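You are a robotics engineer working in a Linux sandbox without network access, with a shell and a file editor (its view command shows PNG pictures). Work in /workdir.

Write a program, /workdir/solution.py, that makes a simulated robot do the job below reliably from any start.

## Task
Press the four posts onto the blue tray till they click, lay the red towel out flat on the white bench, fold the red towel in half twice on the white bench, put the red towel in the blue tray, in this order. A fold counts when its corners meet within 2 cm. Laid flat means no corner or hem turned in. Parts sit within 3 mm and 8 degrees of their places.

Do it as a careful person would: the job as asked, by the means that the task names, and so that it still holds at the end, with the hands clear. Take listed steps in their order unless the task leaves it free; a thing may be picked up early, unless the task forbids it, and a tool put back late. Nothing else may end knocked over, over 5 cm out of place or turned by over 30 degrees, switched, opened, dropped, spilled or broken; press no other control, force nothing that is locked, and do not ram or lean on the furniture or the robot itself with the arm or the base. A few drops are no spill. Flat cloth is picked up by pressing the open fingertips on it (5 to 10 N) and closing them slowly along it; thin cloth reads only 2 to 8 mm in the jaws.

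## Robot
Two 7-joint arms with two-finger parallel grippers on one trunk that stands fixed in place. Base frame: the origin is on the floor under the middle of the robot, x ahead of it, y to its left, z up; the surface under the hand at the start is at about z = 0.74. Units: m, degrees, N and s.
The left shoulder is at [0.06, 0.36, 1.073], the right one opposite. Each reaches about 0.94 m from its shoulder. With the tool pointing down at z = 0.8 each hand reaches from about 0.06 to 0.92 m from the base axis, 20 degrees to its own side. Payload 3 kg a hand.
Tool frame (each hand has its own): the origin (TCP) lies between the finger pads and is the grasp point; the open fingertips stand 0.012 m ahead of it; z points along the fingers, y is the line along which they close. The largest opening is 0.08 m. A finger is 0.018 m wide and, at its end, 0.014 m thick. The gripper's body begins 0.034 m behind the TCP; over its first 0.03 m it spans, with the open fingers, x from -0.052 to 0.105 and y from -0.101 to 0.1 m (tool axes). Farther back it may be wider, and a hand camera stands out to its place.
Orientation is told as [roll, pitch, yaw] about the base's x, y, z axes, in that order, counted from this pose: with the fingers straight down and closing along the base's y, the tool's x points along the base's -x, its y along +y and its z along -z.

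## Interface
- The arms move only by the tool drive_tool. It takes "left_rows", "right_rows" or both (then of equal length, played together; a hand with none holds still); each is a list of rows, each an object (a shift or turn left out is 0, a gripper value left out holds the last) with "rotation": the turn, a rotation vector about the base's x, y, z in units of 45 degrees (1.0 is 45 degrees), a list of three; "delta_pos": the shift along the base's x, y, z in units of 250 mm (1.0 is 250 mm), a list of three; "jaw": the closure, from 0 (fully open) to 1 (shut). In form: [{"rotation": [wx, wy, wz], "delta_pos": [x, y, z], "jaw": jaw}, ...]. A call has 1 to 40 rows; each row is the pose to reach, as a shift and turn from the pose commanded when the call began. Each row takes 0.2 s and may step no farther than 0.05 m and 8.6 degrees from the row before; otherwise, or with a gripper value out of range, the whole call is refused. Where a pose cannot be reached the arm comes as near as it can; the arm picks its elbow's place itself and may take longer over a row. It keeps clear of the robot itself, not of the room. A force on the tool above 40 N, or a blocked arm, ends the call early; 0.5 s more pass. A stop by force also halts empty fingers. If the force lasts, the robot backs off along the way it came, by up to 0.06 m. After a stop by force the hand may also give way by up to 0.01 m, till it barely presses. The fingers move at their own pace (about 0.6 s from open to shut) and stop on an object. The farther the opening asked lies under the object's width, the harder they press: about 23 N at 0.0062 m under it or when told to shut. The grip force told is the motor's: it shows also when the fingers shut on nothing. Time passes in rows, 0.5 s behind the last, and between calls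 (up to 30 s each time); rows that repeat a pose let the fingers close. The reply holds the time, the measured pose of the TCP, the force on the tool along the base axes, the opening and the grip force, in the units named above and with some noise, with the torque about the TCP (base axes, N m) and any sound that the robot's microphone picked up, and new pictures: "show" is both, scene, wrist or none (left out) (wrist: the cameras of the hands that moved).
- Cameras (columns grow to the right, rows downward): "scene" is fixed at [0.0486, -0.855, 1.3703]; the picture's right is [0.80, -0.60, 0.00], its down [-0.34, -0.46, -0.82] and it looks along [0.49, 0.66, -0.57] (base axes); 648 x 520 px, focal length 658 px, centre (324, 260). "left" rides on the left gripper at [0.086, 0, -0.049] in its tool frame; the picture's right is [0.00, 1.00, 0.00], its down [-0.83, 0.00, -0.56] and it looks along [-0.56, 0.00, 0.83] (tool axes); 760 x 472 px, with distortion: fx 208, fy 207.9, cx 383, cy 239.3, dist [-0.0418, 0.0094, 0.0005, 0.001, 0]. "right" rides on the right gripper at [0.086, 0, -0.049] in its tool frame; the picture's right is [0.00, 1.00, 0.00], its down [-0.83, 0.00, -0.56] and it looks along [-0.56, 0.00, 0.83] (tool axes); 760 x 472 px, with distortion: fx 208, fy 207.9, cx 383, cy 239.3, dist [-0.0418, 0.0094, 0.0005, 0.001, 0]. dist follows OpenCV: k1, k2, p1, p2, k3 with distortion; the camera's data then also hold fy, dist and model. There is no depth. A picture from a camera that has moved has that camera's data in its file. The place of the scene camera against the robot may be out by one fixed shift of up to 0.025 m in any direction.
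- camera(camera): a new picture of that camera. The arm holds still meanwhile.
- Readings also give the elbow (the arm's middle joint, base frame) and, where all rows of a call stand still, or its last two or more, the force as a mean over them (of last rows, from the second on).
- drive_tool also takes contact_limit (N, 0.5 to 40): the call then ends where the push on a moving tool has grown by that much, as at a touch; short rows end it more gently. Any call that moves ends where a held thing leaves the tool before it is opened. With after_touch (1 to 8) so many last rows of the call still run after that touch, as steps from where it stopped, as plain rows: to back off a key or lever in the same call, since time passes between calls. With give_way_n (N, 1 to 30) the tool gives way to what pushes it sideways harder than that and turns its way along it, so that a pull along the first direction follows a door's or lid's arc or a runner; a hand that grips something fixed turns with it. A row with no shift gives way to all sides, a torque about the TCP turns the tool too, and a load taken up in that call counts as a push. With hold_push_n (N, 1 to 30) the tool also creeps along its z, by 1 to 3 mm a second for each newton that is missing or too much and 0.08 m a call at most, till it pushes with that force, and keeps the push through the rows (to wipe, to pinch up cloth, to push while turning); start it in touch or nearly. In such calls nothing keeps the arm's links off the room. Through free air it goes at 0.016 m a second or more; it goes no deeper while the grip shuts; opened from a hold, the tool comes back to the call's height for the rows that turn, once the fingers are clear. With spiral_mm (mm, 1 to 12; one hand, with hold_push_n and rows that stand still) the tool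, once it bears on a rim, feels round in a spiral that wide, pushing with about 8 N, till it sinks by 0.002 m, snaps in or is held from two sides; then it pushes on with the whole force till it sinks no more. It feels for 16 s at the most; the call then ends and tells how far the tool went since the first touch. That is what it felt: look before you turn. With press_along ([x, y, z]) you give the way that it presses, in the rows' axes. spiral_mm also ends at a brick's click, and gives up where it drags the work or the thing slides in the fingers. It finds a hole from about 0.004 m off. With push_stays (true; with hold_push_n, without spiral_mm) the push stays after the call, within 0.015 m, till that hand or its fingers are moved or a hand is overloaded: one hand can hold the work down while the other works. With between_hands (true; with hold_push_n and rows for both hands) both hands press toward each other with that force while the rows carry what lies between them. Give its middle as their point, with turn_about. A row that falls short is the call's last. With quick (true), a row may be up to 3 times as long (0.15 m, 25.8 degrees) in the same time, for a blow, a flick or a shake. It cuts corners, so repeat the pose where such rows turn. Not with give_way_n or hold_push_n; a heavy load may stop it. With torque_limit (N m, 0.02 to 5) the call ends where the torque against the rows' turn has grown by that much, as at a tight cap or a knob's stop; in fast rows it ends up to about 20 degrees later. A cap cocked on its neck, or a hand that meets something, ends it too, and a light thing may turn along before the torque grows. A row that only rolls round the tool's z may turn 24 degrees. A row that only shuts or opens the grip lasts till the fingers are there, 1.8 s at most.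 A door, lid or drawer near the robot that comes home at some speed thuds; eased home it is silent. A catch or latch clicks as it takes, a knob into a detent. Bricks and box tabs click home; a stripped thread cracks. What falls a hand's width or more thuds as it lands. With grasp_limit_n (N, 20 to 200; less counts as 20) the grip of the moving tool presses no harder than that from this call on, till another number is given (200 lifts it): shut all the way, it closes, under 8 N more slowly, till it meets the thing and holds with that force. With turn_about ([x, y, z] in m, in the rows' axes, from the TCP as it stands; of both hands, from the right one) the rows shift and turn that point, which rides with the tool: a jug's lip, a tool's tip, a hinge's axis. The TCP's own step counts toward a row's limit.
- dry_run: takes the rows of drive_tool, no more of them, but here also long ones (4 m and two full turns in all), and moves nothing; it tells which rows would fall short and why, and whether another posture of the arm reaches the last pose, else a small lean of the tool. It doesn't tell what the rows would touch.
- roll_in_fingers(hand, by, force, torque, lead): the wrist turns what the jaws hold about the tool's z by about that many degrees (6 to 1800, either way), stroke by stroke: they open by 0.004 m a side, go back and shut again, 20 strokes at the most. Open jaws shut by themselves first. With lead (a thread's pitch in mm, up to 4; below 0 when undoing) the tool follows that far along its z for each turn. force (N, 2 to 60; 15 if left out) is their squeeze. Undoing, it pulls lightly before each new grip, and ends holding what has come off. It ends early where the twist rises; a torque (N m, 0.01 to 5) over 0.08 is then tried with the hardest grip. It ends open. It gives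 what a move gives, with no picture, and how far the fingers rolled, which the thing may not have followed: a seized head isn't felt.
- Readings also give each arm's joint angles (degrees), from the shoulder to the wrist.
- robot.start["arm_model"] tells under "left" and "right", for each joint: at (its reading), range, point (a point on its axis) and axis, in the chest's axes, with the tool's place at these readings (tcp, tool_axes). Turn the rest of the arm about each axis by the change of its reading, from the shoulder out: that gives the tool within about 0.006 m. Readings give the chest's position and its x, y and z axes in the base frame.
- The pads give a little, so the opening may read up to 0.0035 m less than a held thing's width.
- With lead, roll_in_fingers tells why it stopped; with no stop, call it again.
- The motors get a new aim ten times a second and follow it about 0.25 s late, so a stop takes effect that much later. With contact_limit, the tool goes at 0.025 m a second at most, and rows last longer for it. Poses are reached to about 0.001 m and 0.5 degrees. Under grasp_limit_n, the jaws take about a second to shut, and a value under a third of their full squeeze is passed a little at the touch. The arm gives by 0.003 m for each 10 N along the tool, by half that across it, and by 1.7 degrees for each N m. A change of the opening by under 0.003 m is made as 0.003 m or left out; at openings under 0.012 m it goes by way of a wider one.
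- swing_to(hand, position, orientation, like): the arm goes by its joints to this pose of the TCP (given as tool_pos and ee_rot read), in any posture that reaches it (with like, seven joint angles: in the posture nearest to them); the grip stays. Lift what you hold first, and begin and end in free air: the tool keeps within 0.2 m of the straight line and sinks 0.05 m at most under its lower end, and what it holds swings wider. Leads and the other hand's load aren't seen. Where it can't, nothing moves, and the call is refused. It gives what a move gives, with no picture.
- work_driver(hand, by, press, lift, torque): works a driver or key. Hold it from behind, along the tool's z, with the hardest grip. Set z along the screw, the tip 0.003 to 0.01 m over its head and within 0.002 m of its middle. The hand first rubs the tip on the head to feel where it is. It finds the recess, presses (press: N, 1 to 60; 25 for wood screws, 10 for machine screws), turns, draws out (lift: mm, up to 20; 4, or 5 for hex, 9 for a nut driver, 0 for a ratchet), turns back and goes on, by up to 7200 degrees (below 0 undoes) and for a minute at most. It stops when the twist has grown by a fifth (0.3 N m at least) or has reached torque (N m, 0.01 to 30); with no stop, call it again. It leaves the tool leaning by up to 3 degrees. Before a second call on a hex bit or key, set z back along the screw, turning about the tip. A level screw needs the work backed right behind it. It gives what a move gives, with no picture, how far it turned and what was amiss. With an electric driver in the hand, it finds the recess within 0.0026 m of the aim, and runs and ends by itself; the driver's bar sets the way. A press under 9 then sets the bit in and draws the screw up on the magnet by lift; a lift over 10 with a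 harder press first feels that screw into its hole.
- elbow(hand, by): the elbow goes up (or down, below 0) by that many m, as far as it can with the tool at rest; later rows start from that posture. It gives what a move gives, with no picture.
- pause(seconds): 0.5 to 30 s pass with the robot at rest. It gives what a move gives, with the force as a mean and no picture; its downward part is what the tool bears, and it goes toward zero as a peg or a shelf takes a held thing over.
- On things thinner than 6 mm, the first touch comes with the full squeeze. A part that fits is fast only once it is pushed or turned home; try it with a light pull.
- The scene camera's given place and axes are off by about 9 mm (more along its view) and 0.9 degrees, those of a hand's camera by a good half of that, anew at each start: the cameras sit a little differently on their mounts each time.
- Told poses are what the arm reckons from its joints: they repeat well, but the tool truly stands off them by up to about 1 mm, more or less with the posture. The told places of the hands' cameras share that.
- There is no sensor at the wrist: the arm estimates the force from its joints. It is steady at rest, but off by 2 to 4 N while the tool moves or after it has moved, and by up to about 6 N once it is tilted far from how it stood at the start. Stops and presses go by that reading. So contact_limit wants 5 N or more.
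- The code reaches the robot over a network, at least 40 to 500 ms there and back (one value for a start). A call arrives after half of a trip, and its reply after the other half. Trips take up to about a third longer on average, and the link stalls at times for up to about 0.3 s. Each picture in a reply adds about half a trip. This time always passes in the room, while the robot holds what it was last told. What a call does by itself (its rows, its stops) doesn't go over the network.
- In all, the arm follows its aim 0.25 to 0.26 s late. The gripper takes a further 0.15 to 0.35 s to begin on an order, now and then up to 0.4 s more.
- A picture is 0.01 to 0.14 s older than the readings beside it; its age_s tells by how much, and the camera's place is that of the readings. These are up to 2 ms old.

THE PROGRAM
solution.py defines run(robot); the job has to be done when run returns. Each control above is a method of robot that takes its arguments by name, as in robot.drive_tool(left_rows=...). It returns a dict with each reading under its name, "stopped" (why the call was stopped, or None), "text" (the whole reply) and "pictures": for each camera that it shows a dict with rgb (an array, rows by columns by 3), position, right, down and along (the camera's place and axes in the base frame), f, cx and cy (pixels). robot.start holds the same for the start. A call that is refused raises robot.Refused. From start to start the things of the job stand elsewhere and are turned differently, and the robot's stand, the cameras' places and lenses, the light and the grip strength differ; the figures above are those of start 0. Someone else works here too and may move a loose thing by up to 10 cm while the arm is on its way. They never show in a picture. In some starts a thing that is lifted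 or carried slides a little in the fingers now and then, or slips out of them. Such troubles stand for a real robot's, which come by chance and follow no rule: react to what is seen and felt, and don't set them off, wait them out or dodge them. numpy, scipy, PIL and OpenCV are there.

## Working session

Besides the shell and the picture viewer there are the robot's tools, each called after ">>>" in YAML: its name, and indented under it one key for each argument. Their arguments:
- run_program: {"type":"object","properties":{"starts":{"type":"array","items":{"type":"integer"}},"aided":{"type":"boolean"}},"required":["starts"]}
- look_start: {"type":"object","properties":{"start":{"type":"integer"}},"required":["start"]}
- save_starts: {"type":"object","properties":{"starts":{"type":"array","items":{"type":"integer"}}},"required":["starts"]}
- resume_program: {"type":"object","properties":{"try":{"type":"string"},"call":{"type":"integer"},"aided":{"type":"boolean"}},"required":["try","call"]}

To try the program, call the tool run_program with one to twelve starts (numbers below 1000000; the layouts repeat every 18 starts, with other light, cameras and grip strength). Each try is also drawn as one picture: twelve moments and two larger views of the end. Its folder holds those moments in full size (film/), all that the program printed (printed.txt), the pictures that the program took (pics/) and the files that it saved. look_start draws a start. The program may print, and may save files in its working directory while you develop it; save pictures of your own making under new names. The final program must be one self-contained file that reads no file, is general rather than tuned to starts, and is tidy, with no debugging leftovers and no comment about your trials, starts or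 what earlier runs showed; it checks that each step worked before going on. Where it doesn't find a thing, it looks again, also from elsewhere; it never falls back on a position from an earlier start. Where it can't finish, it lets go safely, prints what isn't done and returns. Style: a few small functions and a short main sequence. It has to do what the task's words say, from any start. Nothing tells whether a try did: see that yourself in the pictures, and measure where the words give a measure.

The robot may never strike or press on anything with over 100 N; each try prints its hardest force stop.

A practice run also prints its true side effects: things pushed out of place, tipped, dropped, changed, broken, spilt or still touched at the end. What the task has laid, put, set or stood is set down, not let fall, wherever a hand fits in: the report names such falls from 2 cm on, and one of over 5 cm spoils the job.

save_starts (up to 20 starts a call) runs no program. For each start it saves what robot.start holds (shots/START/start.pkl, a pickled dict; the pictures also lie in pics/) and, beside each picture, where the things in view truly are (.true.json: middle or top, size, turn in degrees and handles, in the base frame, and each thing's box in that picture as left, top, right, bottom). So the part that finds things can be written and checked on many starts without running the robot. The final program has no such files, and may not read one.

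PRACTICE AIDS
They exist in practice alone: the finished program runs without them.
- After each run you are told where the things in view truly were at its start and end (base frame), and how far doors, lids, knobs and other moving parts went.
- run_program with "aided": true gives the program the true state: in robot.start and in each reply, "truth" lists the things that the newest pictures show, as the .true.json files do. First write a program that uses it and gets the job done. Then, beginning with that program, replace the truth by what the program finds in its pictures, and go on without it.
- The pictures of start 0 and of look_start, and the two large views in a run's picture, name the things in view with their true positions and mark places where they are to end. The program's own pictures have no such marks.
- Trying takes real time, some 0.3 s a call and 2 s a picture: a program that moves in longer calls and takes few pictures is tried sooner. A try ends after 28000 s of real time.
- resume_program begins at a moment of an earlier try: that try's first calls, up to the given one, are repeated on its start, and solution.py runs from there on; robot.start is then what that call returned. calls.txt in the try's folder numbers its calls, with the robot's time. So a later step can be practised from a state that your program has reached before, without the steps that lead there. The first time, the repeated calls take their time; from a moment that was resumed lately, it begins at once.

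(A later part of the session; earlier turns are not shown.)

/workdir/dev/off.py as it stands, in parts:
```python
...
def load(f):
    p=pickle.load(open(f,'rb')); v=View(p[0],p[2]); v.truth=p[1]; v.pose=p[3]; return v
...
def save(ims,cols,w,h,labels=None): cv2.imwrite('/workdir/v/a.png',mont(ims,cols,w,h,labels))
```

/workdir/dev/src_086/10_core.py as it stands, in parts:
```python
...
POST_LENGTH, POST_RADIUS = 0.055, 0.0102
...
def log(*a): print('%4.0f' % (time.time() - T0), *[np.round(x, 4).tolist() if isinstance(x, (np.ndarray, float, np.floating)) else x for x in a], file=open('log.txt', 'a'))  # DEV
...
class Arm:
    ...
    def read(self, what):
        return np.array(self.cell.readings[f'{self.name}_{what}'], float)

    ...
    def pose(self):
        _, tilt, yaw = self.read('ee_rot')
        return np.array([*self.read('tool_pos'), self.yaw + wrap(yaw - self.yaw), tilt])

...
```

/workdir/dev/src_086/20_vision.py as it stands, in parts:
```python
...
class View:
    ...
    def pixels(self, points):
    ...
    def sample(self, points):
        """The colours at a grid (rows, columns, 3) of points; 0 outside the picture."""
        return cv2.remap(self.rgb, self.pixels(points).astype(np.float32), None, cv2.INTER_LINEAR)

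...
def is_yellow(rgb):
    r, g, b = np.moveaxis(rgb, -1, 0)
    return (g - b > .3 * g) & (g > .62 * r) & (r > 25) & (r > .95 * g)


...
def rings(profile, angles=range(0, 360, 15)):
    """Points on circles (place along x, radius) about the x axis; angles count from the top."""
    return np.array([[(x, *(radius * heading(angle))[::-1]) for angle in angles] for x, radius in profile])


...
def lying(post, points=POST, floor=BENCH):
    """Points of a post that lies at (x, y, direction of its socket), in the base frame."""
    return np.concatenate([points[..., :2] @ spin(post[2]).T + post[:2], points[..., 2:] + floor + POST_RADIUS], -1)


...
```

```bash
cd /workdir; python3 dev/sm.py 086; grep -H -E "NEAT|FOLD BY" runs/086_*/log.txt | cut -c10-100
```

```text
086_start72 posts@351 .22 .38 .59 .29 .56 miss .97 F2 .98 sl .98 .98 F0 
   flat@2269 [342, 511, 330, 494] z[10, 1, 2, 19] F1@2454 True 03:23/28 12:8/9 
   fold2@2650 True [270, 5, 14, 272, 258, 19] max3d 272 sl miss sl sl 
   done@2976 707.3 [194, 9, 17, 194, 177, 21] max3d 194
086_start73 posts@323 .24 .33 .49 .62 .61 .32 .32 .59 .98 F0 
   flat@2713 [339, 498, 345, 512] z[8, 15, 6, 1] F1@2877 True 03:1/2 12:2/15 
   fold2@3067 False [13, 9, 10, 4, 3, 2] max3d 21 .26 .2 .23
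086_start74 
086_start75 posts@453 .24 miss .44 miss .59 .26 .33 .33 .61 .38 .2 .41 .51 miss .93 F3 .93 F2
086_start76 posts@327 .24 .4 .58 .96 F2 .97 F2 .84 F4 .91 F4 miss .96 F2 .97 F2 .92 F4 .92 F4 miss .99 F0 
   flat@2675 [347, 516, 341, 496] z[1, 9, 13, 1] sl sl F1@3047 True 03:12/18 12:6/9 
   fold2@3193 False [11, 16, 12, 5, 2, 4] max3d 16 .26 .41 .6
086_start77 posts@492 .2 miss .38 miss .54 .94 F2 .94 F2 .95 F2 .99 F0 
   flat@2213 [355, 514, 347, 504] z[4, 1, 6, 1] F1@2396 True 03:16/16 12:4/4 
   fold2@2581 False [7, 12, 18, 5, 11, 6] max3d 19 .26 .21 .2 .26 .3 .46
086_start79 posts@397 .25 .36 .53 .92 F3 .92 F3 .97 F3 .97 F0 
   flat@1927 [348, 513, 353, 503] z[8, 4, 9, 1] F1@2170 True 03:12/12 12:6/9 
   fold2@2377 False [266, 271, 263, 5, 5, 10] max3d 271 .28 .24 .34 .34 .53 .69 miss .87
086_start80 posts@463 .2 .3 .84 miss .95 F3 .96 F1 .97 F1 .97 F0 
   flat@2055 [347, 505, 333, 493] z[11, 9, 8, 12] F1@2281 True 03:26/30 12:15/21 
   fold2@2450 False [4, 20, 22, 16, 19, 18] max3d 26 .27 .2 .31 .36 .36 miss .27 miss
086_start83 posts@361 .22 miss .3 .44 .34 .4 .57 .93 sl .92 .92 sl .91 .91 sl .9 .9 F3 .9 F3 .86 F3 .87 F3 .97 F0 
   flat@3035 [350, 513, 341, 503] z[10, 2, 8, 1] F1@3189 True 03:16/16 12:6/11 
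   fold2@3449 True [15, 21, 11, 6, 4, 10] max3d 21 sl
086_start86 posts@336 .23 .47 .17 .36 .61 .95 F3 .97 F3 miss .96 F2 .97 F3 .31 .28 .47 .58 .58 .59 .19
086_start88 posts@422 .23 .48 .57 miss .24 .33 .65 .95 F1 .96 sl .96 .96 F2 .98 F1 .98 F0 
   flat@2636 [334, 499, 329, 495] z[8, 24, 9, 1] F1@2848 True 03:23/23 12:52/52 sl 
   fold2@3073 False [237, 13, 23, 237, 215, 22] max3d 237 .29 .48 .59 miss
086_start89 posts@398 .24 miss miss .47 miss .58 .96 F0 
   flat@1559 [346, 503, 347, 515] z[1, 1, 4, 8] F1@1877 True 03:4/5 12:5/7 
   fold2@2178 False [5, 286, 2, 287, 8, 284] max3d 287 .29 .36 .62 .2 .43 .43 .61 .59 .34
start72/log.txt:2396 FOLD BY CreaseHold
start72/log.txt:2454 NEAT True 0.0031 0.0
start72/log.txt:2518 FOLD BY EndHold
start72/log.txt:2650 NEAT True 0.0046 -0.0019
start73/log.txt:2811 FOLD BY CreaseHold
start73/log.txt:2877 NEAT True 0.0044 0.0
start73/log.txt:2949 FOLD BY EndHold
start73/log.txt:3067 NEAT False 0.0044 0.0185
start76/log.txt:2926 FOLD BY EndHold
start76/log.txt:3047 NEAT True 0.0055 0.0
start76/log.txt:3096 FOLD BY EndHold
start76/log.txt:3193 NEAT False 0.0144 -0.0002
start77/log.txt:2326 FOLD BY CreaseHold
start77/log.txt:2396 NEAT True 0.0007 0.0
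start77/log.txt:2456 FOLD BY EndHold
start77/log.txt:2581 NEAT False 0.0137 0.0059
start79/log.txt:2083 FOLD BY CreaseHold
start79/log.txt:2170 NEAT True 0.005 0.0
start79/log.txt:2252 FOLD BY EndHold
start79/log.txt:2377 NEAT False 0.0178 -0.0061
start80/log.txt:2203 FOLD BY CreaseHold
start80/log.txt:2281 NEAT True 0.0095 0.0
start80/log.txt:2346 FOLD BY EndHold
start80/log.txt:2450 NEAT False 0.0165 0.0043
start83/log.txt:3140 FOLD BY CreaseHold
start83/log.txt:3189 NEAT True 0.0056 0.0
start83/log.txt:3244 FOLD BY EndHold
start83/log.txt:3449 NEAT True 0.0087 0.0094
start88/log.txt:2769 FOLD BY CreaseHold
start88/log.txt:2848 NEAT True 0.0093 0.0
start88/log.txt:2964 FOLD BY EndHold
start89/log.txt:1756 FOLD BY CreaseHold
start89/log.txt:1877 NEAT True 0.0052 0.0
start89/log.txt:2002 FOLD BY EndHold
start89/log.txt:2178 NEAT False 0.0167 -0.0013
```

```bash
cd /workdir; python3 dev/tD2.py 086 | cut -c1-170; python3 dev/tD3.py 086
```

```text
086_start72 open right dir 165 span 216 yaw/tilt [75.  0.] [75.  0.] [' right 0 [0.0044, 0.0011] 0.0044']
        pre carT [-357    9] carB [-350    3] restT [-21 -10] restB [0 0] [11  8 18  1]
      taken carT [-311    8] carB [-347   -3] restT [-28 -13] restB [-6 -4] [ 8  9 19  1] open [-311   -9] closed [-311 -225]
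       near carT [-232    7] carB [-391 -140] restT [-142  -12] restB [-120   -2] [71  9 19  1] open [-231  -10] closed [-234 -224]
     landed carT [-166    3] carB [-353 -150] restT [-138  -11] restB [-119   -2] [11  9 21  1] open [-166  -14] closed [-166 -227]
   released carT [-144    1] carB [-353 -150] restT [-131  -14] restB [-119   -2] [33  9 23  1]
       seen carT [-110    0] carB [-334 -154] restT [-114  -18] restB [-108   -5] [10  8 10  1]
     BELOW right [-123    1] [0.0137, -0.0021] 0.0024
     BELOW left [-125 -251] [0.0142, -0.0118] 0.0076
086_start73 open right dir -180 span 219 yaw/tilt [ 89. -12.] [90.  1.] [' right 0 [0.0047, 0.007] 0.0058']
        pre carT [-352    5] carB [-352    3] restT [-1  2] restB [0 0] [ 5  3 16  1]
      taken carT [-304    2] carB [-306    6] restT [-7 -1] restB [-6 -2] [19  6 16  1] open [-303  -14] closed [-303 -233]
       near carT [-175    2] carB [-176   10] restT [-75  12] restB [-74  10] [87 75 15  1] open [-173  -13] closed [-175 -230]
     landed carT [-110    7] carB [-112   14] restT [-57  15] restB [-57  14] [26 14 17  1] open [-109   -9] closed [-111 -225]
   released carT [-56  11] carB [-78  13] restT [-55  15] restB [-52  14] [21 25 10  1]
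       seen carT [-55  14] carB [-65  15] restT [-56  16] restB [-52  14] [18 18  7  1]
     BELOW right [-67   6] [0.0112, 0.0061] 0.0007
     BELOW left [ -69 -233] [0.0117, 0.0122] 0.0008
086_start76 open left dir 170 span 224 yaw/tilt [-101.    0.] [-101.    0.] [' left 0 [-0.0026, -0.0015] 0.0067']
        pre carT [-348  -14] carB [-353  -10] restT [  3 -12] restB [0 0] [17 10 15  1]
      taken carT [-302  -30] carB [-306  -13] restT [ -1 -15] restB [-5 -3] [40 26 14  1] open [-304  -25] closed [-304 -248]
       near carT [-180  -30] carB [-184  -14] restT [-81  -8] restB [-85   3] [103  89  15   1] open [-182  -25] closed [-178 -246]
     landed carT [-119  -13] carB [-123    4] restT [-73  -7] restB [-77   5] [42 27 14  1] open [-122   -8] closed [-104 -230]
   released carT [-81  -3] carB [-89   9] restT [-72  -6] restB [-79   6] [5 8 7 1]
       seen carT [-78   5] carB [-81   9] restT [-73  -5] restB [-80   5] [4 2 6 1]
     BELOW left [-80   6] [0.0074, -0.0155] 0.0075
     BELOW right [ -62 -249] [0.0217, -0.0098] 0.0105
086_start77 open right dir 166 span 226 yaw/tilt [76.  0.] [76. -0.] [' right 0 [0.002, 0.0071] 0.0079']
        pre carT [-353   12] carB [-349   -3] restT [1 4] restB [0 0] [17 13  2  1]
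      taken carT [-309    5] carB [-310    2] restT [-3 -2] restB [-4 -6] [34 17  2  1] open [-307   -4] closed [-307 -230]
       near carT [-234    8] carB [-234    4] restT [-130   15] restB [-131   10] [99 82  2  1] open [-232   -1] closed [-231 -227]
     landed carT [-176   11] carB [-176    8] restT [-126   15] restB [-128   10] [37 20  2  1] open [-174    2] closed [-168 -222]
   released carT [-125   18] carB [-162    9] restT [-126   15] restB [-128   10] [ 8 19  2  1]
       seen carT [-125   22] carB [-135    7] restT [-128   16] restB [-130   11] [4 9 2 1]
     BELOW right [-133   16] [0.004, 0.0044] 0.0022
     BELOW left [-127 -243] [0.01, -0.0025] 0.0034
086_start79 open right dir 76 span 224 yaw/tilt [-13. -24.] [-13. -34.] [' right 0 [-0.0016, -0.0002] 0.0013']
        pre carT [-347   14] carB [-358   10] restT [5 4] restB [0 0] [ 3  1 10  3]
      taken carT [-308    6] carB [-309    3] restT [-1  5] restB [-7  0] [21  8 12  4] open [-307   -3] closed [-307 -226]
       near carT [-232    7] carB [-400 -134] restT [-124   15] restB [-126    9] [81 12 12  5] open [-232   -2] closed [-229 -224]
     landed carT [-160    5] carB [-354 -140] restT [-118   14] restB [-123    9] [19 12 14  5] open [-159   -3] closed [-157 -225]
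   released carT [-138   11] carB [-355 -140] restT [-119   15] restB [-123    9] [19 12 10  4]
       seen carT [-130   12] carB [-327 -163] restT [-121   14] restB [-125   10] [16  7  8  3]
     BELOW right [-118   11] [0.0189, -0.0015] 0.0021
     BELOW left [-116 -232] [0.0191, 0.0042] 0.0012
086_start80 open right dir 76 span 214 yaw/tilt [-14. -24.] [-14. -38.] [' right 0 [0.0069, 0.0007] 0.005']
        pre carT [-328    7] carB [-355   11] restT [10 12] restB [0 0] [15  1 17  1]
      taken carT [-293    2] carB [-305    8] restT [3 8] restB [-5 -3] [31 11 16  1] open [-303   -6] closed [-303 -220]
       near carT [-171    8] carB [-181   11] restT [-62   9] restB [-70  -3] [92 71 17  1] open [-180   -2] closed [-179 -213]
     landed carT [-71 -11] carB [-83 -11] restT [-58   9] restB [-68  -2] [29  8 11  1] open [-81 -20] closed [-111 -234]
   released carT [-49  -8] carB [-64 -12] restT [-57  10] restB [-68  -2] [ 2 24  2  1]
       seen carT [-50 -11] carB [-72  -7] restT [-57   6] restB [-69  -6] [ 3 17  3  1]
     BELOW right [-41  -5] [0.0448, -0.0205] 0.0061
     BELOW left [ -70 -238] [0.014, -0.0112] 0.0032
086_start83 open left dir 15 span 230 yaw/tilt [-75.  -0.] [-74.  -0.] [' left 0 [-0.0011, 0.0052] 0.0013']
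        pre carT [-339    4] carB [-356    3] restT [4 5] restB [0 0] [ 6  4 16  7]
      taken carT [-309    3] carB [-306    2] restT [1 3] restB [-4 -2] [27 12 15  7] open [-306   -7] closed [-306 -237]
       near carT [-184    0] carB [-181   -1] restT [-65  -5] restB [-69  -9] [88 74 15  7] open [-181  -11] closed [-179 -240]
     landed carT [-102  -20] carB [-99 -20] restT [-66  -4] restB [-69  -9] [27 13 16  7] open [-99 -29] closed [-109 -257]
   released carT [-84 -13] carB [-88 -16] restT [-66  -4] restB [-69  -9] [23  9 16  7]
       seen carT [-73 -12] carB [-84 -16] restT [-66  -4] restB [-70 -10] [17  9 12  6]
     BELOW left [-58 -15] [0.0282, -0.0191] 0.0044
     BELOW right [ -68 -257] [0.0162, -0.0051] 0.0061
086_start88 open right dir -100 span 209 yaw/tilt [-12. -28.] [-12. -24.] [' right 0 [0.0013, -0.0064] 0.0065']
        pre carT [-357    2] carB [-320  -34] restT [-23  -7] restB [0 0] [9 1 4 1]
      taken carT [-306    3] carB [-314  -42] restT [-28  -6] restB [-6  1] [14  1  4  1] open [-302  -14] closed [-302 -224]
       near carT [-237    7] carB [-346 -150] restT [-137  -25] restB [-115  -18] [76  1  4  1] open [-233  -11] closed [-224 -218]
     landed carT [-161  -13] carB [-286 -179] restT [-136  -27] restB [-115  -18] [14  1  4  1] open [-157  -30] closed [-147 -237]
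   released carT [-164  -15] carB [-286 -180] restT [-135  -28] restB [-114  -19] [23  1  4  1]
       seen carT [-125  -11] carB [-285 -186] restT [-136  -30] restB [-115  -20] [6 1 3 1]
     BELOW right [-116  -14] [0.0215, 0.0221] 0.0014
     BELOW left [-106 -259] [0.0223, 0.0316] 0.0045
086_start89 open right dir -180 span 224 yaw/tilt [92. -9.] [92.  0.] [' right 0 [-0.0026, 0.0036] 0.0042']
        pre carT [-353    7] carB [-357    4] restT [0 4] restB [0 0] [6 1 4 1]
      taken carT [-308    5] carB [-309    4] restT [-6  2] restB [-6 -1] [16  1  4  1] open [-304   -9] closed [-304 -233]
       near carT [-236    9] carB [-413 -144] restT [-125    4] restB [-125    1] [81  1  4  1] open [-232   -6] closed [-227 -227]
     landed carT [-172    7] carB [-370 -169] restT [-125    6] restB [-125    2] [19  1  4  1] open [-167   -7] closed [-156 -230]
   released carT [-180    9] carB [-371 -169] restT [-125    6] restB [-125    2] [10  1  3  1]
       seen carT [-131   14] carB [-337 -187] restT [-128    9] restB [-128    6] [9 2 3 1]
     BELOW right [-126    7] [0.0116, -0.0037] 0.0017
     BELOW left [-114 -254] [0.0182, -0.0153] 0.0038
fold 2
  086_start72 [('right', 2, -1, 17), ('right', 1, -7, 12)]
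  086_start73 [('right', 3, -3, 19), ('right', 0, 3, 17)]
  086_start76 [('left', 1, -15, 10), ('left', 2, -2, 14)]
  086_start77 [('right', 0, -7, 15), ('right', 3, 6, 0)]
  086_start79 [('right', 3, -8, 17), ('right', 0, -7, 13)]
  086_start80 [('right', 3, -5, 13), ('right', 0, -3, 17)]
  086_start83 [('left', 3, -2, 11), ('left', 0, -2, 10)]
  086_start88 [('right', 2, 0, 17), ('right', 1, -8, -19)]
  086_start89 [('right', 1, -2, 16), ('right', 2, 0, 13)]
fold 1
  086_start72 []
  086_start76 [('right', 0, -3, 18), ('left', 1, -10, 19)]
  086_start83 []
```

```bash
cd /workdir; grep -v "^ *[0-9]* *t " runs/086_start74/log.txt | cut -c1-200 | head -90
```

```text
   1 plan left 15 15 15 0 inf q [-31.0, 4.0, -13.0, 116.0, -10.0, 72.0, -40.0]
   3 plan left 15 15 15 15 0.1844 q [-29.0, 4.0, -15.0, 116.0, -10.0, 72.0, -40.0]
   3 plan left 15 15 15 15 0.0 q [-31.0, 4.0, -13.0, 116.0, -10.0, 72.0, -40.0]
   5 plan right 15 12 12 12 0.1425 q [56.0, 2.0, -13.0, 113.0, 11.0, 76.0, 39.0]
  10 kept 1 right
  10 tray [0.4894, 0.0261, 90.401] leaflet [0.7149, 0.1971, -6.1968]
  10 plan right 15 12 12 12 0.0442 q [49.0, -2.0, -9.0, 122.0, 10.0, 72.0, 36.0]
  12 plan left 15 14 14 14 0.1713 q [-14.0, -24.0, 11.0, 140.0, 3.0, 79.0, -6.0]
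  18 kept 2 left
  18 plan left 45 45 45 45 0.1601 q [-0.0, 5.0, 16.0, 136.0, -11.0, 47.0, -36.0]
  24 kept 3 left
  25 plan left 45 33 33 33 0.4509 q [19.0, 2.0, -14.0, 140.0, 14.0, 43.0, 54.0]
  33 kept 4 left
  33 plan left 45 42 42 42 0.2296 q [-4.0, 12.0, 13.0, 111.0, 2.0, 86.0, 9.0]
  41 kept 5 left
  41 plan left 15 15 15 15 0.2388 q [-47.0, 4.0, 3.0, 115.0, -11.0, 72.0, -39.0]
  47 plan right 15 12 12 12 0.1833 q [42.0, 23.0, 13.0, 85.0, 7.0, 81.0, 53.0]
  52 kept 6 right
  52 plan right 45 21 21 21 0.6688 q [65.0, 49.0, -21.0, 71.0, 29.0, 62.0, 97.0]
  60 kept 7 right
  60 plan right 45 0 0 0 inf q [56.0, 80.0, -12.0, 38.0, 12.0, 104.0, -5.0]
  60 plan right 45 0 0 0 inf q [56.0, 80.0, -12.0, 38.0, 12.0, 104.0, -5.0]
  60 plan right 45 0 0 0 inf q [35.0, 77.0, 71.0, 38.0, -47.0, 101.0, -202.0]
  60 plan right 45 0 0 0 inf q [35.0, 77.0, 71.0, 38.0, -47.0, 101.0, -202.0]
  61 calibrated [-0.002, -0.002, 0.0015, -0.0127, 0.0046, -0.0023, -0.0076, 0.0012, 0.0009, 0.0093, 0.0112, -0.0067] [5, 6, 6, 6] [[0.3135, 0.2228, 353.1295], [0.6351, 0.4027, 15.3078], [0.4921, 0.203
  61 plan right 15 12 12 12 0.2897 q [33.0, 3.0, 10.0, 112.0, 10.0, 76.0, 40.0]
  69 kept 8 right
  69 tray [0.4861, 0.0233, 90.9623] leaflet [0.7149, 0.1971, -6.1968]
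  69 plan right 15 9 0 0 inf q [27.0, 38.0, 53.0, 108.0, -68.0, 64.0, -202.0]
  69 plan right 15 15 15 15 0.0868 q [35.0, 35.0, 16.0, 99.0, 25.0, 38.0, -84.0]
  69 plan right 15 15 15 15 0.706 q [35.0, 35.0, 16.0, 99.0, 25.0, 38.0, -84.0]
  81 kept 9 right
  81 there False (np.float32(0.0026698709), np.float64(0.0)) (np.float32(0.003947675), np.float64(-0.049759917699182483))
  83 plan right 180 121 118 86 0.7311 q [57.0, 42.0, -15.0, 79.0, 27.0, 67.0, 63.0]
  91 kept 10 right
  91 plan right 180 108 89 88 0.6412 q [44.0, 50.0, 13.0, 51.0, 5.0, 82.0, 81.0]
  96 kept 11 right
  96 posts [[0.5739, 0.2483, 350.8816], [0.636, 0.4029, 15.1864], [0.4919, 0.2015, 111.8929], [0.3141, 0.2223, 353.9052]]
  96 plan right 15 9 0 0 inf q [27.0, 38.0, 53.0, 108.0, -68.0, 63.0, -202.0]
  96 plan right 15 14 14 14 0.0866 q [34.0, 35.0, 16.0, 100.0, 25.0, 38.0, -84.0]
  96 plan right 15 14 14 14 0.9121 q [34.0, 35.0, 16.0, 100.0, 25.0, 38.0, -84.0]
 107 kept 12 right
 107 there False (np.float32(0.0021961927), np.float64(0.0)) (np.float32(0.0025795698), np.float64(-0.035767521575428986))
 109 plan right 180 121 118 86 0.722 q [52.0, 51.0, -9.0, 60.0, 18.0, 80.0, 41.0]
 117 kept 13 right
 117 plan right 180 108 89 86 0.6925 q [50.0, 49.0, 1.0, 50.0, 14.0, 83.0, 78.0]
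 121 kept 14 right
 122 posts [[0.4925, 0.2012, 112.2676], [0.5743, 0.2478, 351.1986], [0.3141, 0.222, 353.9841], [0.6363, 0.4022, 14.9855]]
 122 plan right 15 9 0 0 inf q [27.0, 38.0, 53.0, 108.0, -68.0, 63.0, -202.0]
 122 plan right 15 14 14 14 0.0862 q [34.0, 35.0, 16.0, 99.0, 25.0, 38.0, -84.0]
 122 plan right 15 14 14 13 0.8973 q [34.0, 35.0, 16.0, 99.0, 25.0, 38.0, -84.0]
 132 kept 15 right
 132 there False (np.float32(0.0022888184), np.float64(0.0)) (np.float32(0.0026109219), np.float64(-0.030091540632639246))
 134 plan right 180 121 119 86 0.7271 q [52.0, 51.0, -9.0, 60.0, 18.0, 80.0, 41.0]
 142 kept 16 right
 142 plan right 180 108 89 86 0.6925 q [50.0, 49.0, 1.0, 50.0, 14.0, 83.0, 78.0]
 147 kept 17 right
 147 posts [[0.4926, 0.2009, 112.157], [0.5745, 0.2475, 350.6609], [0.3143, 0.2219, 353.9161], [0.6367, 0.4022, 14.7211]]
 147 plan right 15 9 0 0 inf q [27.0, 38.0, 53.0, 108.0, -68.0, 63.0, -202.0]
 147 plan right 15 14 14 14 0.086 q [34.0, 35.0, 16.0, 99.0, 25.0, 38.0, -84.0]
 147 plan right 15 14 14 13 0.8983 q [34.0, 35.0, 16.0, 99.0, 25.0, 38.0, -84.0]
 158 kept 18 right
 158 there False (np.float32(0.0016003847), np.float64(0.0)) (np.float32(0.001807332), np.float64(-0.02558579263266773))
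 160 plan right 180 121 119 86 0.7243 q [52.0, 51.0, -9.0, 60.0, 18.0, 80.0, 41.0]
 168 kept 19 right
 168 plan right 180 108 89 86 0.693 q [50.0, 49.0, 1.0, 50.0, 14.0, 83.0, 78.0]
 173 kept 20 right
 173 posts [[0.4927, 0.2011, 111.9314], [0.5746, 0.2476, 351.2128], [0.3141, 0.222, 354.1312], [0.6368, 0.4022, 15.0758]]
 173 plan right 15 10 0 0 inf q [27.0, 38.0, 53.0, 108.0, -68.0, 63.0, -202.0]
 173 plan right 15 14 14 14 0.0863 q [34.0, 35.0, 16.0, 100.0, 25.0, 38.0, -84.0]
 173 plan right 15 14 14 13 0.8967 q [34.0, 35.0, 16.0, 100.0, 25.0, 38.0, -84.0]
 183 kept 21 right
 183 there False (np.float32(0.0040539503), np.float64(0.0)) (np.float32(0.0015473962), np.float64(-0.022170686077653493))
 185 plan right 180 121 119 86 0.727 q [52.0, 51.0, -9.0, 60.0, 18.0, 80.0, 41.0]
 193 kept 22 right
 193 plan right 180 108 89 86 0.693 q [50.0, 49.0, 1.0, 50.0, 14.0, 83.0, 78.0]
 197 kept 23 right
 198 posts [[0.4924, 0.201, 112.1694], [0.5744, 0.2475, 350.4263], [0.3144, 0.2221, 354.3506], [0.6364, 0.4021, 15.1543]]
 198 plan right 15 10 0 0 inf q [27.0, 38.0, 52.0, 109.0, -68.0, 63.0, -202.0]
 198 plan right 15 14 14 14 0.086 q [34.0, 35.0, 16.0, 99.0, 25.0, 38.0, -84.0]
 198 plan right 15 14 14 13 0.8964 q [34.0, 35.0, 16.0, 99.0, 25.0, 38.0, -84.0]
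 208 kept 24 right
 208 there False (np.float32(0.0037820935), np.float64(0.0)) (np.float32(0.0033310652), np.float64(-0.029881700166378686))
 210 plan right 180 121 119 85 0.7205 q [52.0, 51.0, -9.0, 60.0, 18.0, 80.0, 41.0]
 218 kept 25 right
 218 plan right 180 108 89 86 0.6915 q [50.0, 49.0, 1.0, 50.0, 14.0, 83.0, 78.0]
 223 kept 26 right
 223 posts [[0.4926, 0.2007, 112.1638], [0.5746, 0.2473, 351.015], [0.3143, 0.2221, 354.2492], [0.6368, 0.4019, 14.8305]]
 223 plan right 15 10 0 0 inf q [27.0, 38.0, 53.0, 109.0, -68.0, 63.0, -202.0]
 223 plan right 15 14 14 14 0.0858 q [34.0, 35.0, 16.0, 99.0, 25.0, 38.0, -84.0]
```

```bash
cd /workdir; cat > dev/tE1.py <<'EOF'
exec(open('/workdir/dev/off.py').read())
ims=[]
post=np.array([0.4919,0.2015,111.9])
for n in (12,15):
    v=load('/workdir/runs/086_start74/p%03d_right.pkl'%n); print(v.pose)
    for post in (np.array([0.4919,0.2015,111.9]),np.array([0.3141,0.2223,353.9])):
        core=rings([(x,.6*POST_RADIUS) for x in np.linspace(-.023,.025,9)],(-90,0,90)); P=lying(post,core)
        print(is_yellow(v.sample(P)).astype(int).T); print(v.sample(P)[:,1].round())
    post=min((np.array([0.4919,0.2015,111.9]),np.array([0.3141,0.2223,353.9])),key=lambda p:np.linalg.norm(p[:2]-v.pose[:2])); P=lying(post,core)
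    im=cv2.resize(np.ascontiguousarray(v.picture['rgb'][...,::-1]),None,fx=3,fy=3,interpolation=cv2.INTER_CUBIC)
    for p in v.pixels(P).reshape(-1,2): cv2.circle(im,tuple((3*p+1).astype(int).tolist()),2,(255,0,0),-1)
    ims.append(im[300:1100,650:1650])
save(ims,2,750,600)
EOF
python3 dev/tE1.py; grep -n -i "stopped\|force" runs/086_start75/log.txt | cut -c1-260 | head -20
```

```text
[  0.4941   0.1949   0.8265 111.9    -27.    ]
[[1 1 1 1 1 1 1 1 1]
 [1 1 1 1 1 1 1 1 1]
 [0 0 0 0 0 0 0 0 0]]
[[161. 135.  43.]
 [169. 143.  37.]
 [172. 144.  39.]
 [177. 148.  41.]
 [178. 150.  41.]
 [183. 154.  43.]
 [184. 155.  46.]
 [183. 155.  46.]
 [183. 154.  47.]]
[[1 1 1 1 1 1 1 1 1]
 [1 1 1 1 1 1 1 1 1]
 [1 1 1 1 1 1 1 1 1]]
[[163. 140.  62.]
 [165. 141.  59.]
 [165. 140.  58.]
 [163. 139.  55.]
 [163. 138.  55.]
 [162. 137.  55.]
 [164. 140.  57.]
 [161. 138.  55.]
 [106.  84.  19.]]
[  0.4948   0.195    0.826  112.     -27.    ]
[[1 1 1 1 1 1 1 1 1]
 [1 1 1 1 1 1 1 1 1]
 [0 0 0 0 0 0 0 0 0]]
[[159. 135.  44.]
 [164. 138.  36.]
 [166. 140.  38.]
 [170. 142.  38.]
 [172. 145.  40.]
 [177. 149.  42.]
 [177. 149.  44.]
 [178. 150.  44.]
 [177. 149.  44.]]
[[1 1 1 1 1 1 1 1 1]
 [1 1 1 1 1 1 1 1 1]
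 [1 1 1 1 1 1 1 1 1]]
[[158. 135.  60.]
 [156. 132.  55.]
 [157. 133.  54.]
 [157. 134.  55.]
 [157. 133.  56.]
 [155. 131.  52.]
 [157. 134.  54.]
 [151. 128.  51.]
 [103.  82.  21.]]
249: 897       ['stopped in row 10 (left hand): the force on the tool passed its limit at 40 N (the readings are from after the stop); the commanded pose is now the measured one']
251: 919       ['stopped in row 7 (left hand): the force on the tool passed its limit at 40 N (the readings are from after the stop); the commanded pose is now the measured one']
313:1518       ['stopped in row 10 (left hand): the held thing left the tool; the commanded pose is now the measured one']
393:2248       ['stopped in row 9 (right hand): the force on the tool passed its limit at 40 N (the readings are from after the stop); the commanded pose is now the measured one']
432:2450       ['stopped in row 10 (left hand): the force on the tool passed its limit at 40 N (the readings are from after the stop); the commanded pose is now the measured one']
439:2484       ['stopped in row 5 (right hand): the held thing left the tool; the commanded pose is now the measured one']
472:2641       ['stopped in row 7 (left hand): the force on the tool passed its limit at 40 N (the readings are from after the stop); the commanded pose is now the measured one']
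480:2693       ['stopped in row 22 (left hand): the force on the tool passed its limit at 61 N (the readings are from after the stop); the commanded pose is now the measured one']
485:2698       ['stopped in row 2 (left hand): the force on the tool passed its limit at 40 N (the readings are from after the stop); the commanded pose is now the measured one']
490:2718       ['stopped in row 5 (left hand): the force on the tool passed its limit at 40 N (the readings are from after the stop); the commanded pose is now the measured one']
580:3058       ["stopped in row 14 (left hand): the force on the tool changed by as much as was asked; the commanded pose now lies on the row's line, as far along as the tool got"]
627:3365       ["stopped in row 13 (left hand): the force on the tool changed by as much as was asked; the commanded pose now lies on the row's line, as far along as the tool got"]
```

View /workdir/v/a.png

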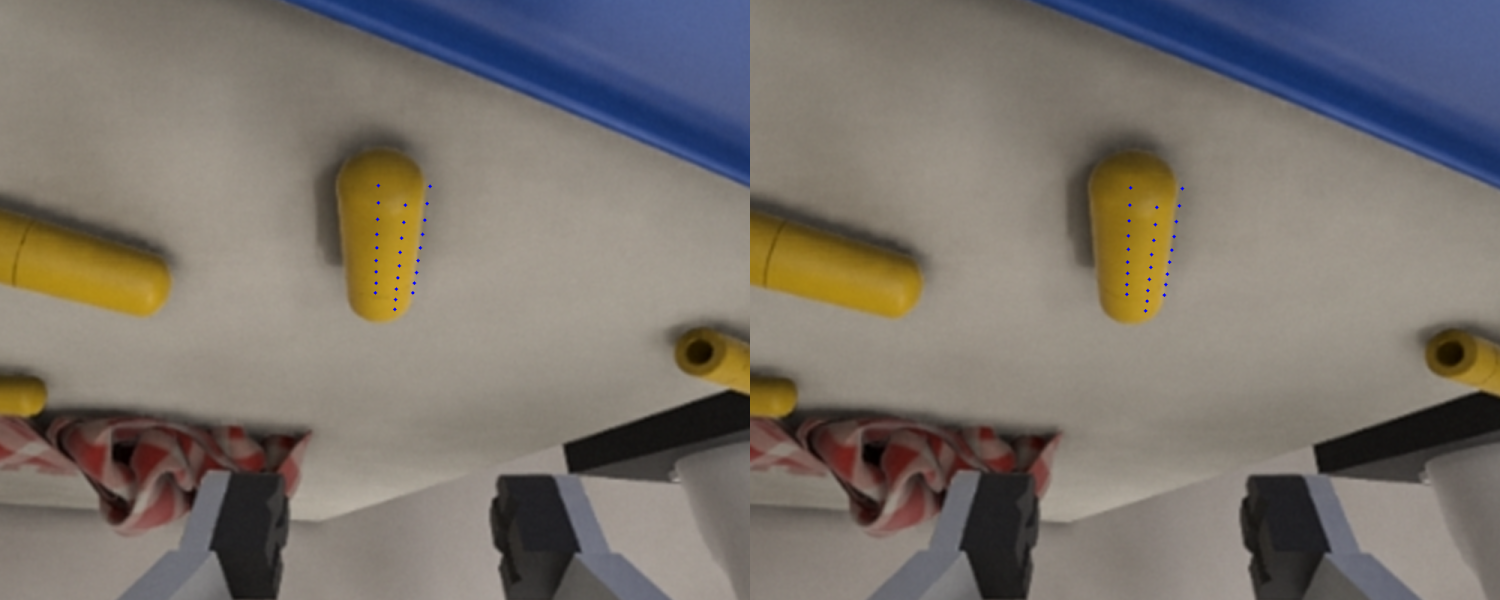

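```bash
cd /workdir; sed -n 462,496p runs/086_start75/log.txt | grep -v " plan " | cut -c1-230; cat > dev/tE2.py <<'EOF'
import sys,glob,re,ast,numpy as np,itertools
def tr(l): m=re.search(r'(\[\[.*\]\]) (\S+)',l); return np.array(ast.literal_eval(m.group(1)))
def line(seg,n): return [x for x in seg if re.search(r' t \S+ '+n,x)][-1]
def hand(seg,n): return np.array(ast.literal_eval(re.search(r'(\[[^\]]*\])',line(seg,n)).group(1)))
for d in sorted(sum([glob.glob('/workdir/runs/%s_*'%p) for p in ('061','065','080','084','085','086')],[])):
    L=open(d+'/log.txt').read().split('\n')
    for i,l in enumerate(L):
        if 'STAGE fold2' not in l: continue
        k=[j for j,x in enumerate(L[:i]) if 'TOWEL taken' in x][-1]; kp=[j for j,x in enumerate(L[:k]) if 'TOWEL seen' in x][-1]
        kn=[j for j in range(k,i) if 'TOWEL near' in L[j]]
        if not kn: continue
        pre,tk,nr=tr(L[kp]),tr(L[k]),tr(L[kn[0]]); H={n:hand(L[:k],n) for n in('left','right')}
        o=min(H,key=lambda n:np.linalg.norm(pre[:,:2]-H[n][:2],axis=1).min()); c='left' if o=='right' else 'right'
        car=sorted(np.argsort(np.linalg.norm(pre[:,:2]-H[o][:2],axis=1))[:2],key=lambda j:-pre[j,2])
        v=H[o][:2]-H[c][:2]; v/=np.linalg.norm(v); u=np.array([v[1],-v[0]]); u*=np.sign(u@(pre[:,:2].mean(0)-H[o][:2])); R=np.c_[u,v]
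        f=lambda p:np.r_[1000*(p[:2]-H[o][:2])@R,1000*(p[2]-.74)].round().astype(int)
        first='open' if (o=='right' or '086' in d) else 'closed'
        w=lambda j:line(L[:j],o).split(' w ')[1].split()[0]
        stops=sum('stopped' in x for x in L[kp:k])
        print(d.split('/')[-1].ljust(12),first.ljust(6),o[0],'pre',f(pre[car[0]]),f(pre[car[1]]),'taken',f(tk[car[0]]),f(tk[car[1]]),'w',w(k),w(kn[0]),'tilt',H[o][4].round(),'stops',stops,'DROP' if nr[car,2].min()<.765 else '')
EOF
python3 dev/tE2.py
```

```text
2591 kept 46 right
2591 AIM right 0 [-0.0013, -0.0026] 0.0033
2593 kept 47 left
2593 AIM left 0 [0.0064, -0.0005] 0.0058
2594   t 587.5 left [0.4761, 0.4778, 0.866, 50.9, 0.1] F [0.6, -0.8, 0.6] w 0.0395 0.0 q [-8.0, 4.0, -7.0, 150.0, 1.0, 26.0, 35.0]
2594   t 587.5 right [0.3161, 0.1009, 0.8666, 25.1, 0.0] F [-0.7, -0.1, -0.1] w 0.0395 0.0 q [53.0, 16.0, 8.0, 132.0, -4.0, 32.0, 39.0]
2598   t 589.5 left [0.4821, 0.4776, 0.7617, 50.9, 0.0] F [-0.1, -0.8, 0.9] w 0.0395 0.0 q [-11.0, 23.0, -3.0, 146.0, 7.0, 10.0, 30.0]
2598   t 589.5 right [0.3155, 0.098, 0.762, 25.0, 0.0] F [-0.3, -0.1, 0.8] w 0.0395 0.1 q [55.0, 31.0, 5.0, 130.0, -8.0, 20.0, 42.0]
2634   t 600.4 right [0.3156, 0.0991, 0.7539, 25.1, -0.4] F [-0.1, -0.1, 8.1] w 0.0026 5.6 q [55.0, 32.0, 5.0, 130.0, -8.0, 18.0, 42.0]
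2641   t 602.7 left [0.4829, 0.4776, 0.7524, 50.9, 0.0] F [-0.5, -1.2, -0.6] w 0.0356 0.1 q [-11.0, 25.0, -3.0, 146.0, 7.0, 9.0, 30.0]
2641       ['stopped in row 7 (left hand): the force on the tool passed its limit at 40 N (the readings are from after the stop); the commanded pose is now the measured one']
2652   t 605.6 left [0.4837, 0.4772, 0.7526, 50.9, 0.0] F [-0.7, -1.4, 4.4] w 0.0018 27.0 q [-11.0, 25.0, -3.0, 146.0, 7.0, 10.0, 30.0]
2656   t 606.6 left [0.4829, 0.477, 0.7631, 50.9, 0.0] F [0.9, 0.6, -0.8] w 0.0018 27.1 q [-11.0, 23.0, -3.0, 146.0, 7.0, 11.0, 30.0]
2656   t 606.6 right [0.3159, 0.0988, 0.7659, 25.1, -0.4] F [-0.2, 0.1, -0.9] w 0.0023 5.1 q [55.0, 30.0, 5.0, 130.0, -8.0, 19.0, 41.0]
2656 PINCH ['right', 'left'] [0.0023, 0.0018]
2676   t 611.4 left [0.8377, 0.3893, 1.122, 54.8, -21.6] F [-0.7, 0.3, -0.5] w 0.0018 27.2 q [7.0, 37.0, -9.0, 62.0, -13.0, 69.0, 59.0]
2676   t 611.4 right [0.7041, 0.0002, 1.1215, 29.1, -26.0] F [-1.6, 1.3, 0.2] w 0.0023 4.4 q [29.0, 19.0, 0.0, 94.0, -0.0, 41.0, 0.0]
2693   t 616.5 left [0.8879, 0.4974, 1.1227, 42.4, -24.8] F [-7.7, -4.9, -3.1] w 0.0021 27.2 q [-4.0, 51.0, -6.0, 40.0, -9.0, 68.0, 37.0]
2693       ['stopped in row 22 (left hand): the force on the tool passed its limit at 61 N (the readings are from after the stop); the commanded pose is now the measured one']
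2693 SPAN 0.523
2693 TOWEL hung [[0.897, 0.506, 1.133], [0.834, 0.489, 0.817], [0.707, 0.031, 0.785], [0.71, 0.014, 1.104]] 0.07 1.14 {}
2698   t 618.0 left [0.8869, 0.4907, 1.1236, 43.7, -24.8] F [-1.7, -4.1, -1.4] w 0.0021 26.8 q [-3.0, 50.0, -7.0, 43.0, -9.0, 67.0, 39.0]
2698   t 618.0 right [0.7024, 0.0104, 1.12, 30.0, -26.4] F [0.7, 2.8, 1.3] w 0.0026 5.7 q [29.0, 20.0, 1.0, 93.0, -0.0, 40.0, -0.0]
2698       ['stopped in row 2 (left hand): the force on the tool passed its limit at 40 N (the readings are from after the stop); the commanded pose is now the measured one']
2711   t 621.2 left [0.4676, 0.5786, 0.7581, 54.9, 0.0] F [-1.6, -7.6, 0.0] w 0.0021 26.7 q [-24.0, 26.0, -3.0, 142.0, 6.0, 12.0, 22.0]
2711   t 621.2 right [0.303, 0.0924, 0.7605, 29.4, -0.3] F [3.4, 6.3, 3.2] w 0.0036 8.5 q [54.0, 30.0, 6.0, 132.0, -11.0, 18.0, 40.0]
2718   t 622.7 left [0.4667, 0.58, 0.7526, 55.0, -0.1] F [0.2, 0.8, -1.1] w 0.0023 1.4 q [-24.0, 27.0, -3.0, 142.0, 6.0, 12.0, 22.0]
2718   t 622.7 right [0.3032, 0.0921, 0.7597, 29.3, -0.4] F [0.2, -0.1, 1.8] w 0.0117 0.1 q [54.0, 30.0, 6.0, 132.0, -11.0, 18.0, 41.0]
2718       ['stopped in row 5 (left hand): the force on the tool passed its limit at 40 N (the readings are from after the stop); the commanded pose is now the measured one']
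2725   t 624.5 left [0.4668, 0.579, 0.8622, 54.9, -0.1] F [-0.5, 0.6, -1.9] w 0.0023 1.2 q [-21.0, 8.0, -7.0, 145.0, 2.0, 27.0, 25.0]
2725   t 624.5 right [0.3021, 0.092, 0.8704, 29.2, -0.4] F [-1.3, 0.5, -0.8] w 0.0117 0.0 q [50.0, 14.0, 11.0, 135.0, -6.0, 31.0, 37.0]
2731   t 626.4 right [0.4196, -0.3302, 1.0503, -0.1, 14.7] F [-0.6, 0.7, 1.3] w 0.0117 0.0 q [9.0, -22.0, -5.0, 143.0, -0.0, 74.0, 5.0]
2740   t 628.8 left [0.6171, 0.2804, 1.0577, -0.2, 24.8] F [-0.3, -0.7, -0.7] w 0.0023 1.5 q [-0.0, 19.0, 9.0, 92.0, 0.0, 93.0, 8.0]
061_start21  closed l pre [-38   9   6] [-49  15   1] taken [ 0  6 38] [ 0 14  9] w 0.0027 0.003 tilt -24.0 stops 0 
061_start22  closed l pre [-28  19  20] [-50  12   6] taken [ 1  5 32] [-1 12 12] w 0.004 0.004 tilt 0.0 stops 0 
061_start24  closed l pre [-46   0   8] [-49  13   1] taken [ 0 -9 23] [-1  0 11] w 0.0025 0.0025 tilt -24.0 stops 0 
061_start25  closed l pre [-38   1   9] [-49  18   4] taken [ -9 -11  19] [-12   7   2] w 0.0032 0.0032 tilt -0.0 stops 0 
061_start28  closed l pre [-40  15  14] [-51  12   1] taken [ 0  4 36] [-1 -1  7] w 0.0026 0.0026 tilt 3.0 stops 0 
061_start29  closed l pre [-29 -47  15] [-50   8   1] taken [-24 -53  26] [-2  7 10] w 0.0095 0.0095 tilt 12.0 stops 0 
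061_start31  closed l pre [-44  11   7] [-52  11   6] taken [-3  0 41] [-1  8 10] w 0.0032 0.0032 tilt 0.0 stops 0 
061_start32  closed l pre [-48 -16  24] [-49  16   3] taken [ -6 -11  52] [-11  13  14] w 0.002 0.002 tilt 12.0 stops 0 
061_start33  closed l pre [-44  10  16] [-54   7   4] taken [-2  9 23] [-2  8 11] w 0.0055 0.0055 tilt -0.0 stops 0 
061_start34  closed l pre [-38  13  10] [-53  11   3] taken [-1 -2 36] [-1 12 21] w 0.0036 0.0036 tilt -0.0 stops 0 
065_start135 closed l pre [-41  17  12] [-47  22   4] taken [-12   1  48] [ 0  8 13] w 0.0038 0.0038 tilt -24.0 stops 0 
065_start19  closed l pre [-39  18  17] [-53   9   1] taken [ 7  2 52] [-1 -3 12] w 0.0029 0.0029 tilt -0.0 stops 0 
065_start23  closed l pre [-40   5   3] [-54  15   1] taken [-13 -19  15] [-58   5   1] w 0.0018 0.0018 tilt -0.0 stops 0 DROP
065_start26  closed l pre [-50  -5   9] [-46   9   1] taken [-36 -28  50] [-13 -10  30] w 0.0019 0.0019 tilt 0.0 stops 0 
065_start46  closed l pre [-46  13   1] [-47  10   1] taken [1 1 4] [ -1 -10  18] w 0.0019 0.0023 tilt -0.0 stops 0 
065_start47  closed l pre [-35  18   9] [-45   5   8] taken [-1  2 20] [ 0 -9 18] w 0.0032 0.0032 tilt 1.0 stops 0 
084_start1   open   r pre [-46  14   3] [-52  13   1] taken [-2  6 14] [-2 10  7] w 0.0036 0.0036 tilt -16.0 stops 0 
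085_start54  open   r pre [-45  19  10] [-53  14   1] taken [-1 18 19] [-13  12   1] w 0.0034 0.0034 tilt -4.0 stops 0 
085_start58  closed l pre [-22 -22  10] [-55  19   6] taken [  2 -29  30] [-2 16 13] w 0.0029 0.0029 tilt 0.0 stops 0 DROP
085_start60  open   r pre [-50  17  16] [-27  -8   1] taken [ 0 12 27] [-22 -13   1] w 0.0027 0.0027 tilt -11.0 stops 0 DROP
085_start61  open   r pre [-46  13   4] [-45   8   2] taken [ 0  4 25] [-14   9   6] w 0.0038 0.0038 tilt -24.0 stops 0 
085_start64  closed l pre [-45   3  16] [-49   8   1] taken [ -9 -15  49] [-10  -8  14] w 0.0022 0.0022 tilt 12.0 stops 0 
085_start65  closed l pre [-53   2   9] [-46  15   6] taken [ -3 -10  10] [ -1 -10  14] w 0.0033 0.0033 tilt 0.0 stops 0 
085_start66  open   r pre [-31  11  16] [-50  17   1] taken [ 9  9 31] [ 0 15  7] w 0.0031 0.0031 tilt -14.0 stops 0 
085_start67  open   r pre [-49  21   7] [-44  18   5] taken [-1 20 25] [-1 13  1] w 0.0032 0.0032 tilt 0.0 stops 0 
085_start68  open   r pre [-46  16   2] [-43  14   1] taken [-1 10 21] [-28   8   9] w 0.0031 0.0031 tilt -24.0 stops 0 DROP
085_start68  open   r pre [-50  10   5] [-46  12   3] taken [-2 11 13] [-1 13 22] w 0.0041 0.0041 tilt -12.0 stops 0 
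085_start69  closed l pre [-42  18  16] [-50  12   9] taken [-3 -5 49] [ 0 -7 20] w 0.0031 0.0031 tilt -2.0 stops 0 
086_start72  open   r pre [-45  17  11] [-39  12   8] taken [ 0 17  8] [-36   5   9] w 0.0033 0.0033 tilt 0.0 stops 0 DROP
086_start73  open   r pre [-49  19   5] [-49  17   3] taken [-1 16 19] [-3 20  6] w 0.0038 0.0038 tilt -12.0 stops 0 
086_start76  open   l pre [-44  10  17] [-49  14  10] taken [ 3 -5 40] [-2 12 26] w 0.0041 0.0041 tilt 0.0 stops 0 
086_start77  open   r pre [-46  15  17] [-41   0  13] taken [-2  9 34] [-3  6 17] w 0.0073 0.0073 tilt 0.0 stops 0 
086_start79  open   r pre [-40  17   3] [-51  13   1] taken [-1  9 21] [-2  6  8] w 0.0026 0.0026 tilt -24.0 stops 0 DROP
086_start80  open   r pre [-25  13  15] [-52  17   1] taken [10  8 31] [-2 14 11] w 0.0031 0.0031 tilt -24.0 stops 0 
086_start83  open   l pre [-33  11   6] [-49  10   4] taken [-3 10 27] [ 1  9 12] w 0.0061 0.0061 tilt -0.0 stops 0 
086_start88  open   r pre [-55  17   9] [-18 -19   1] taken [-4 17 14] [-12 -27   1] w 0.011 0.011 tilt -28.0 stops 0 DROP
086_start89  open   r pre [-49  16   6] [-53  13   1] taken [-4 14 16] [-5 13  1] w 0.0111 0.0108 tilt -9.0 stops 0 DROP
```

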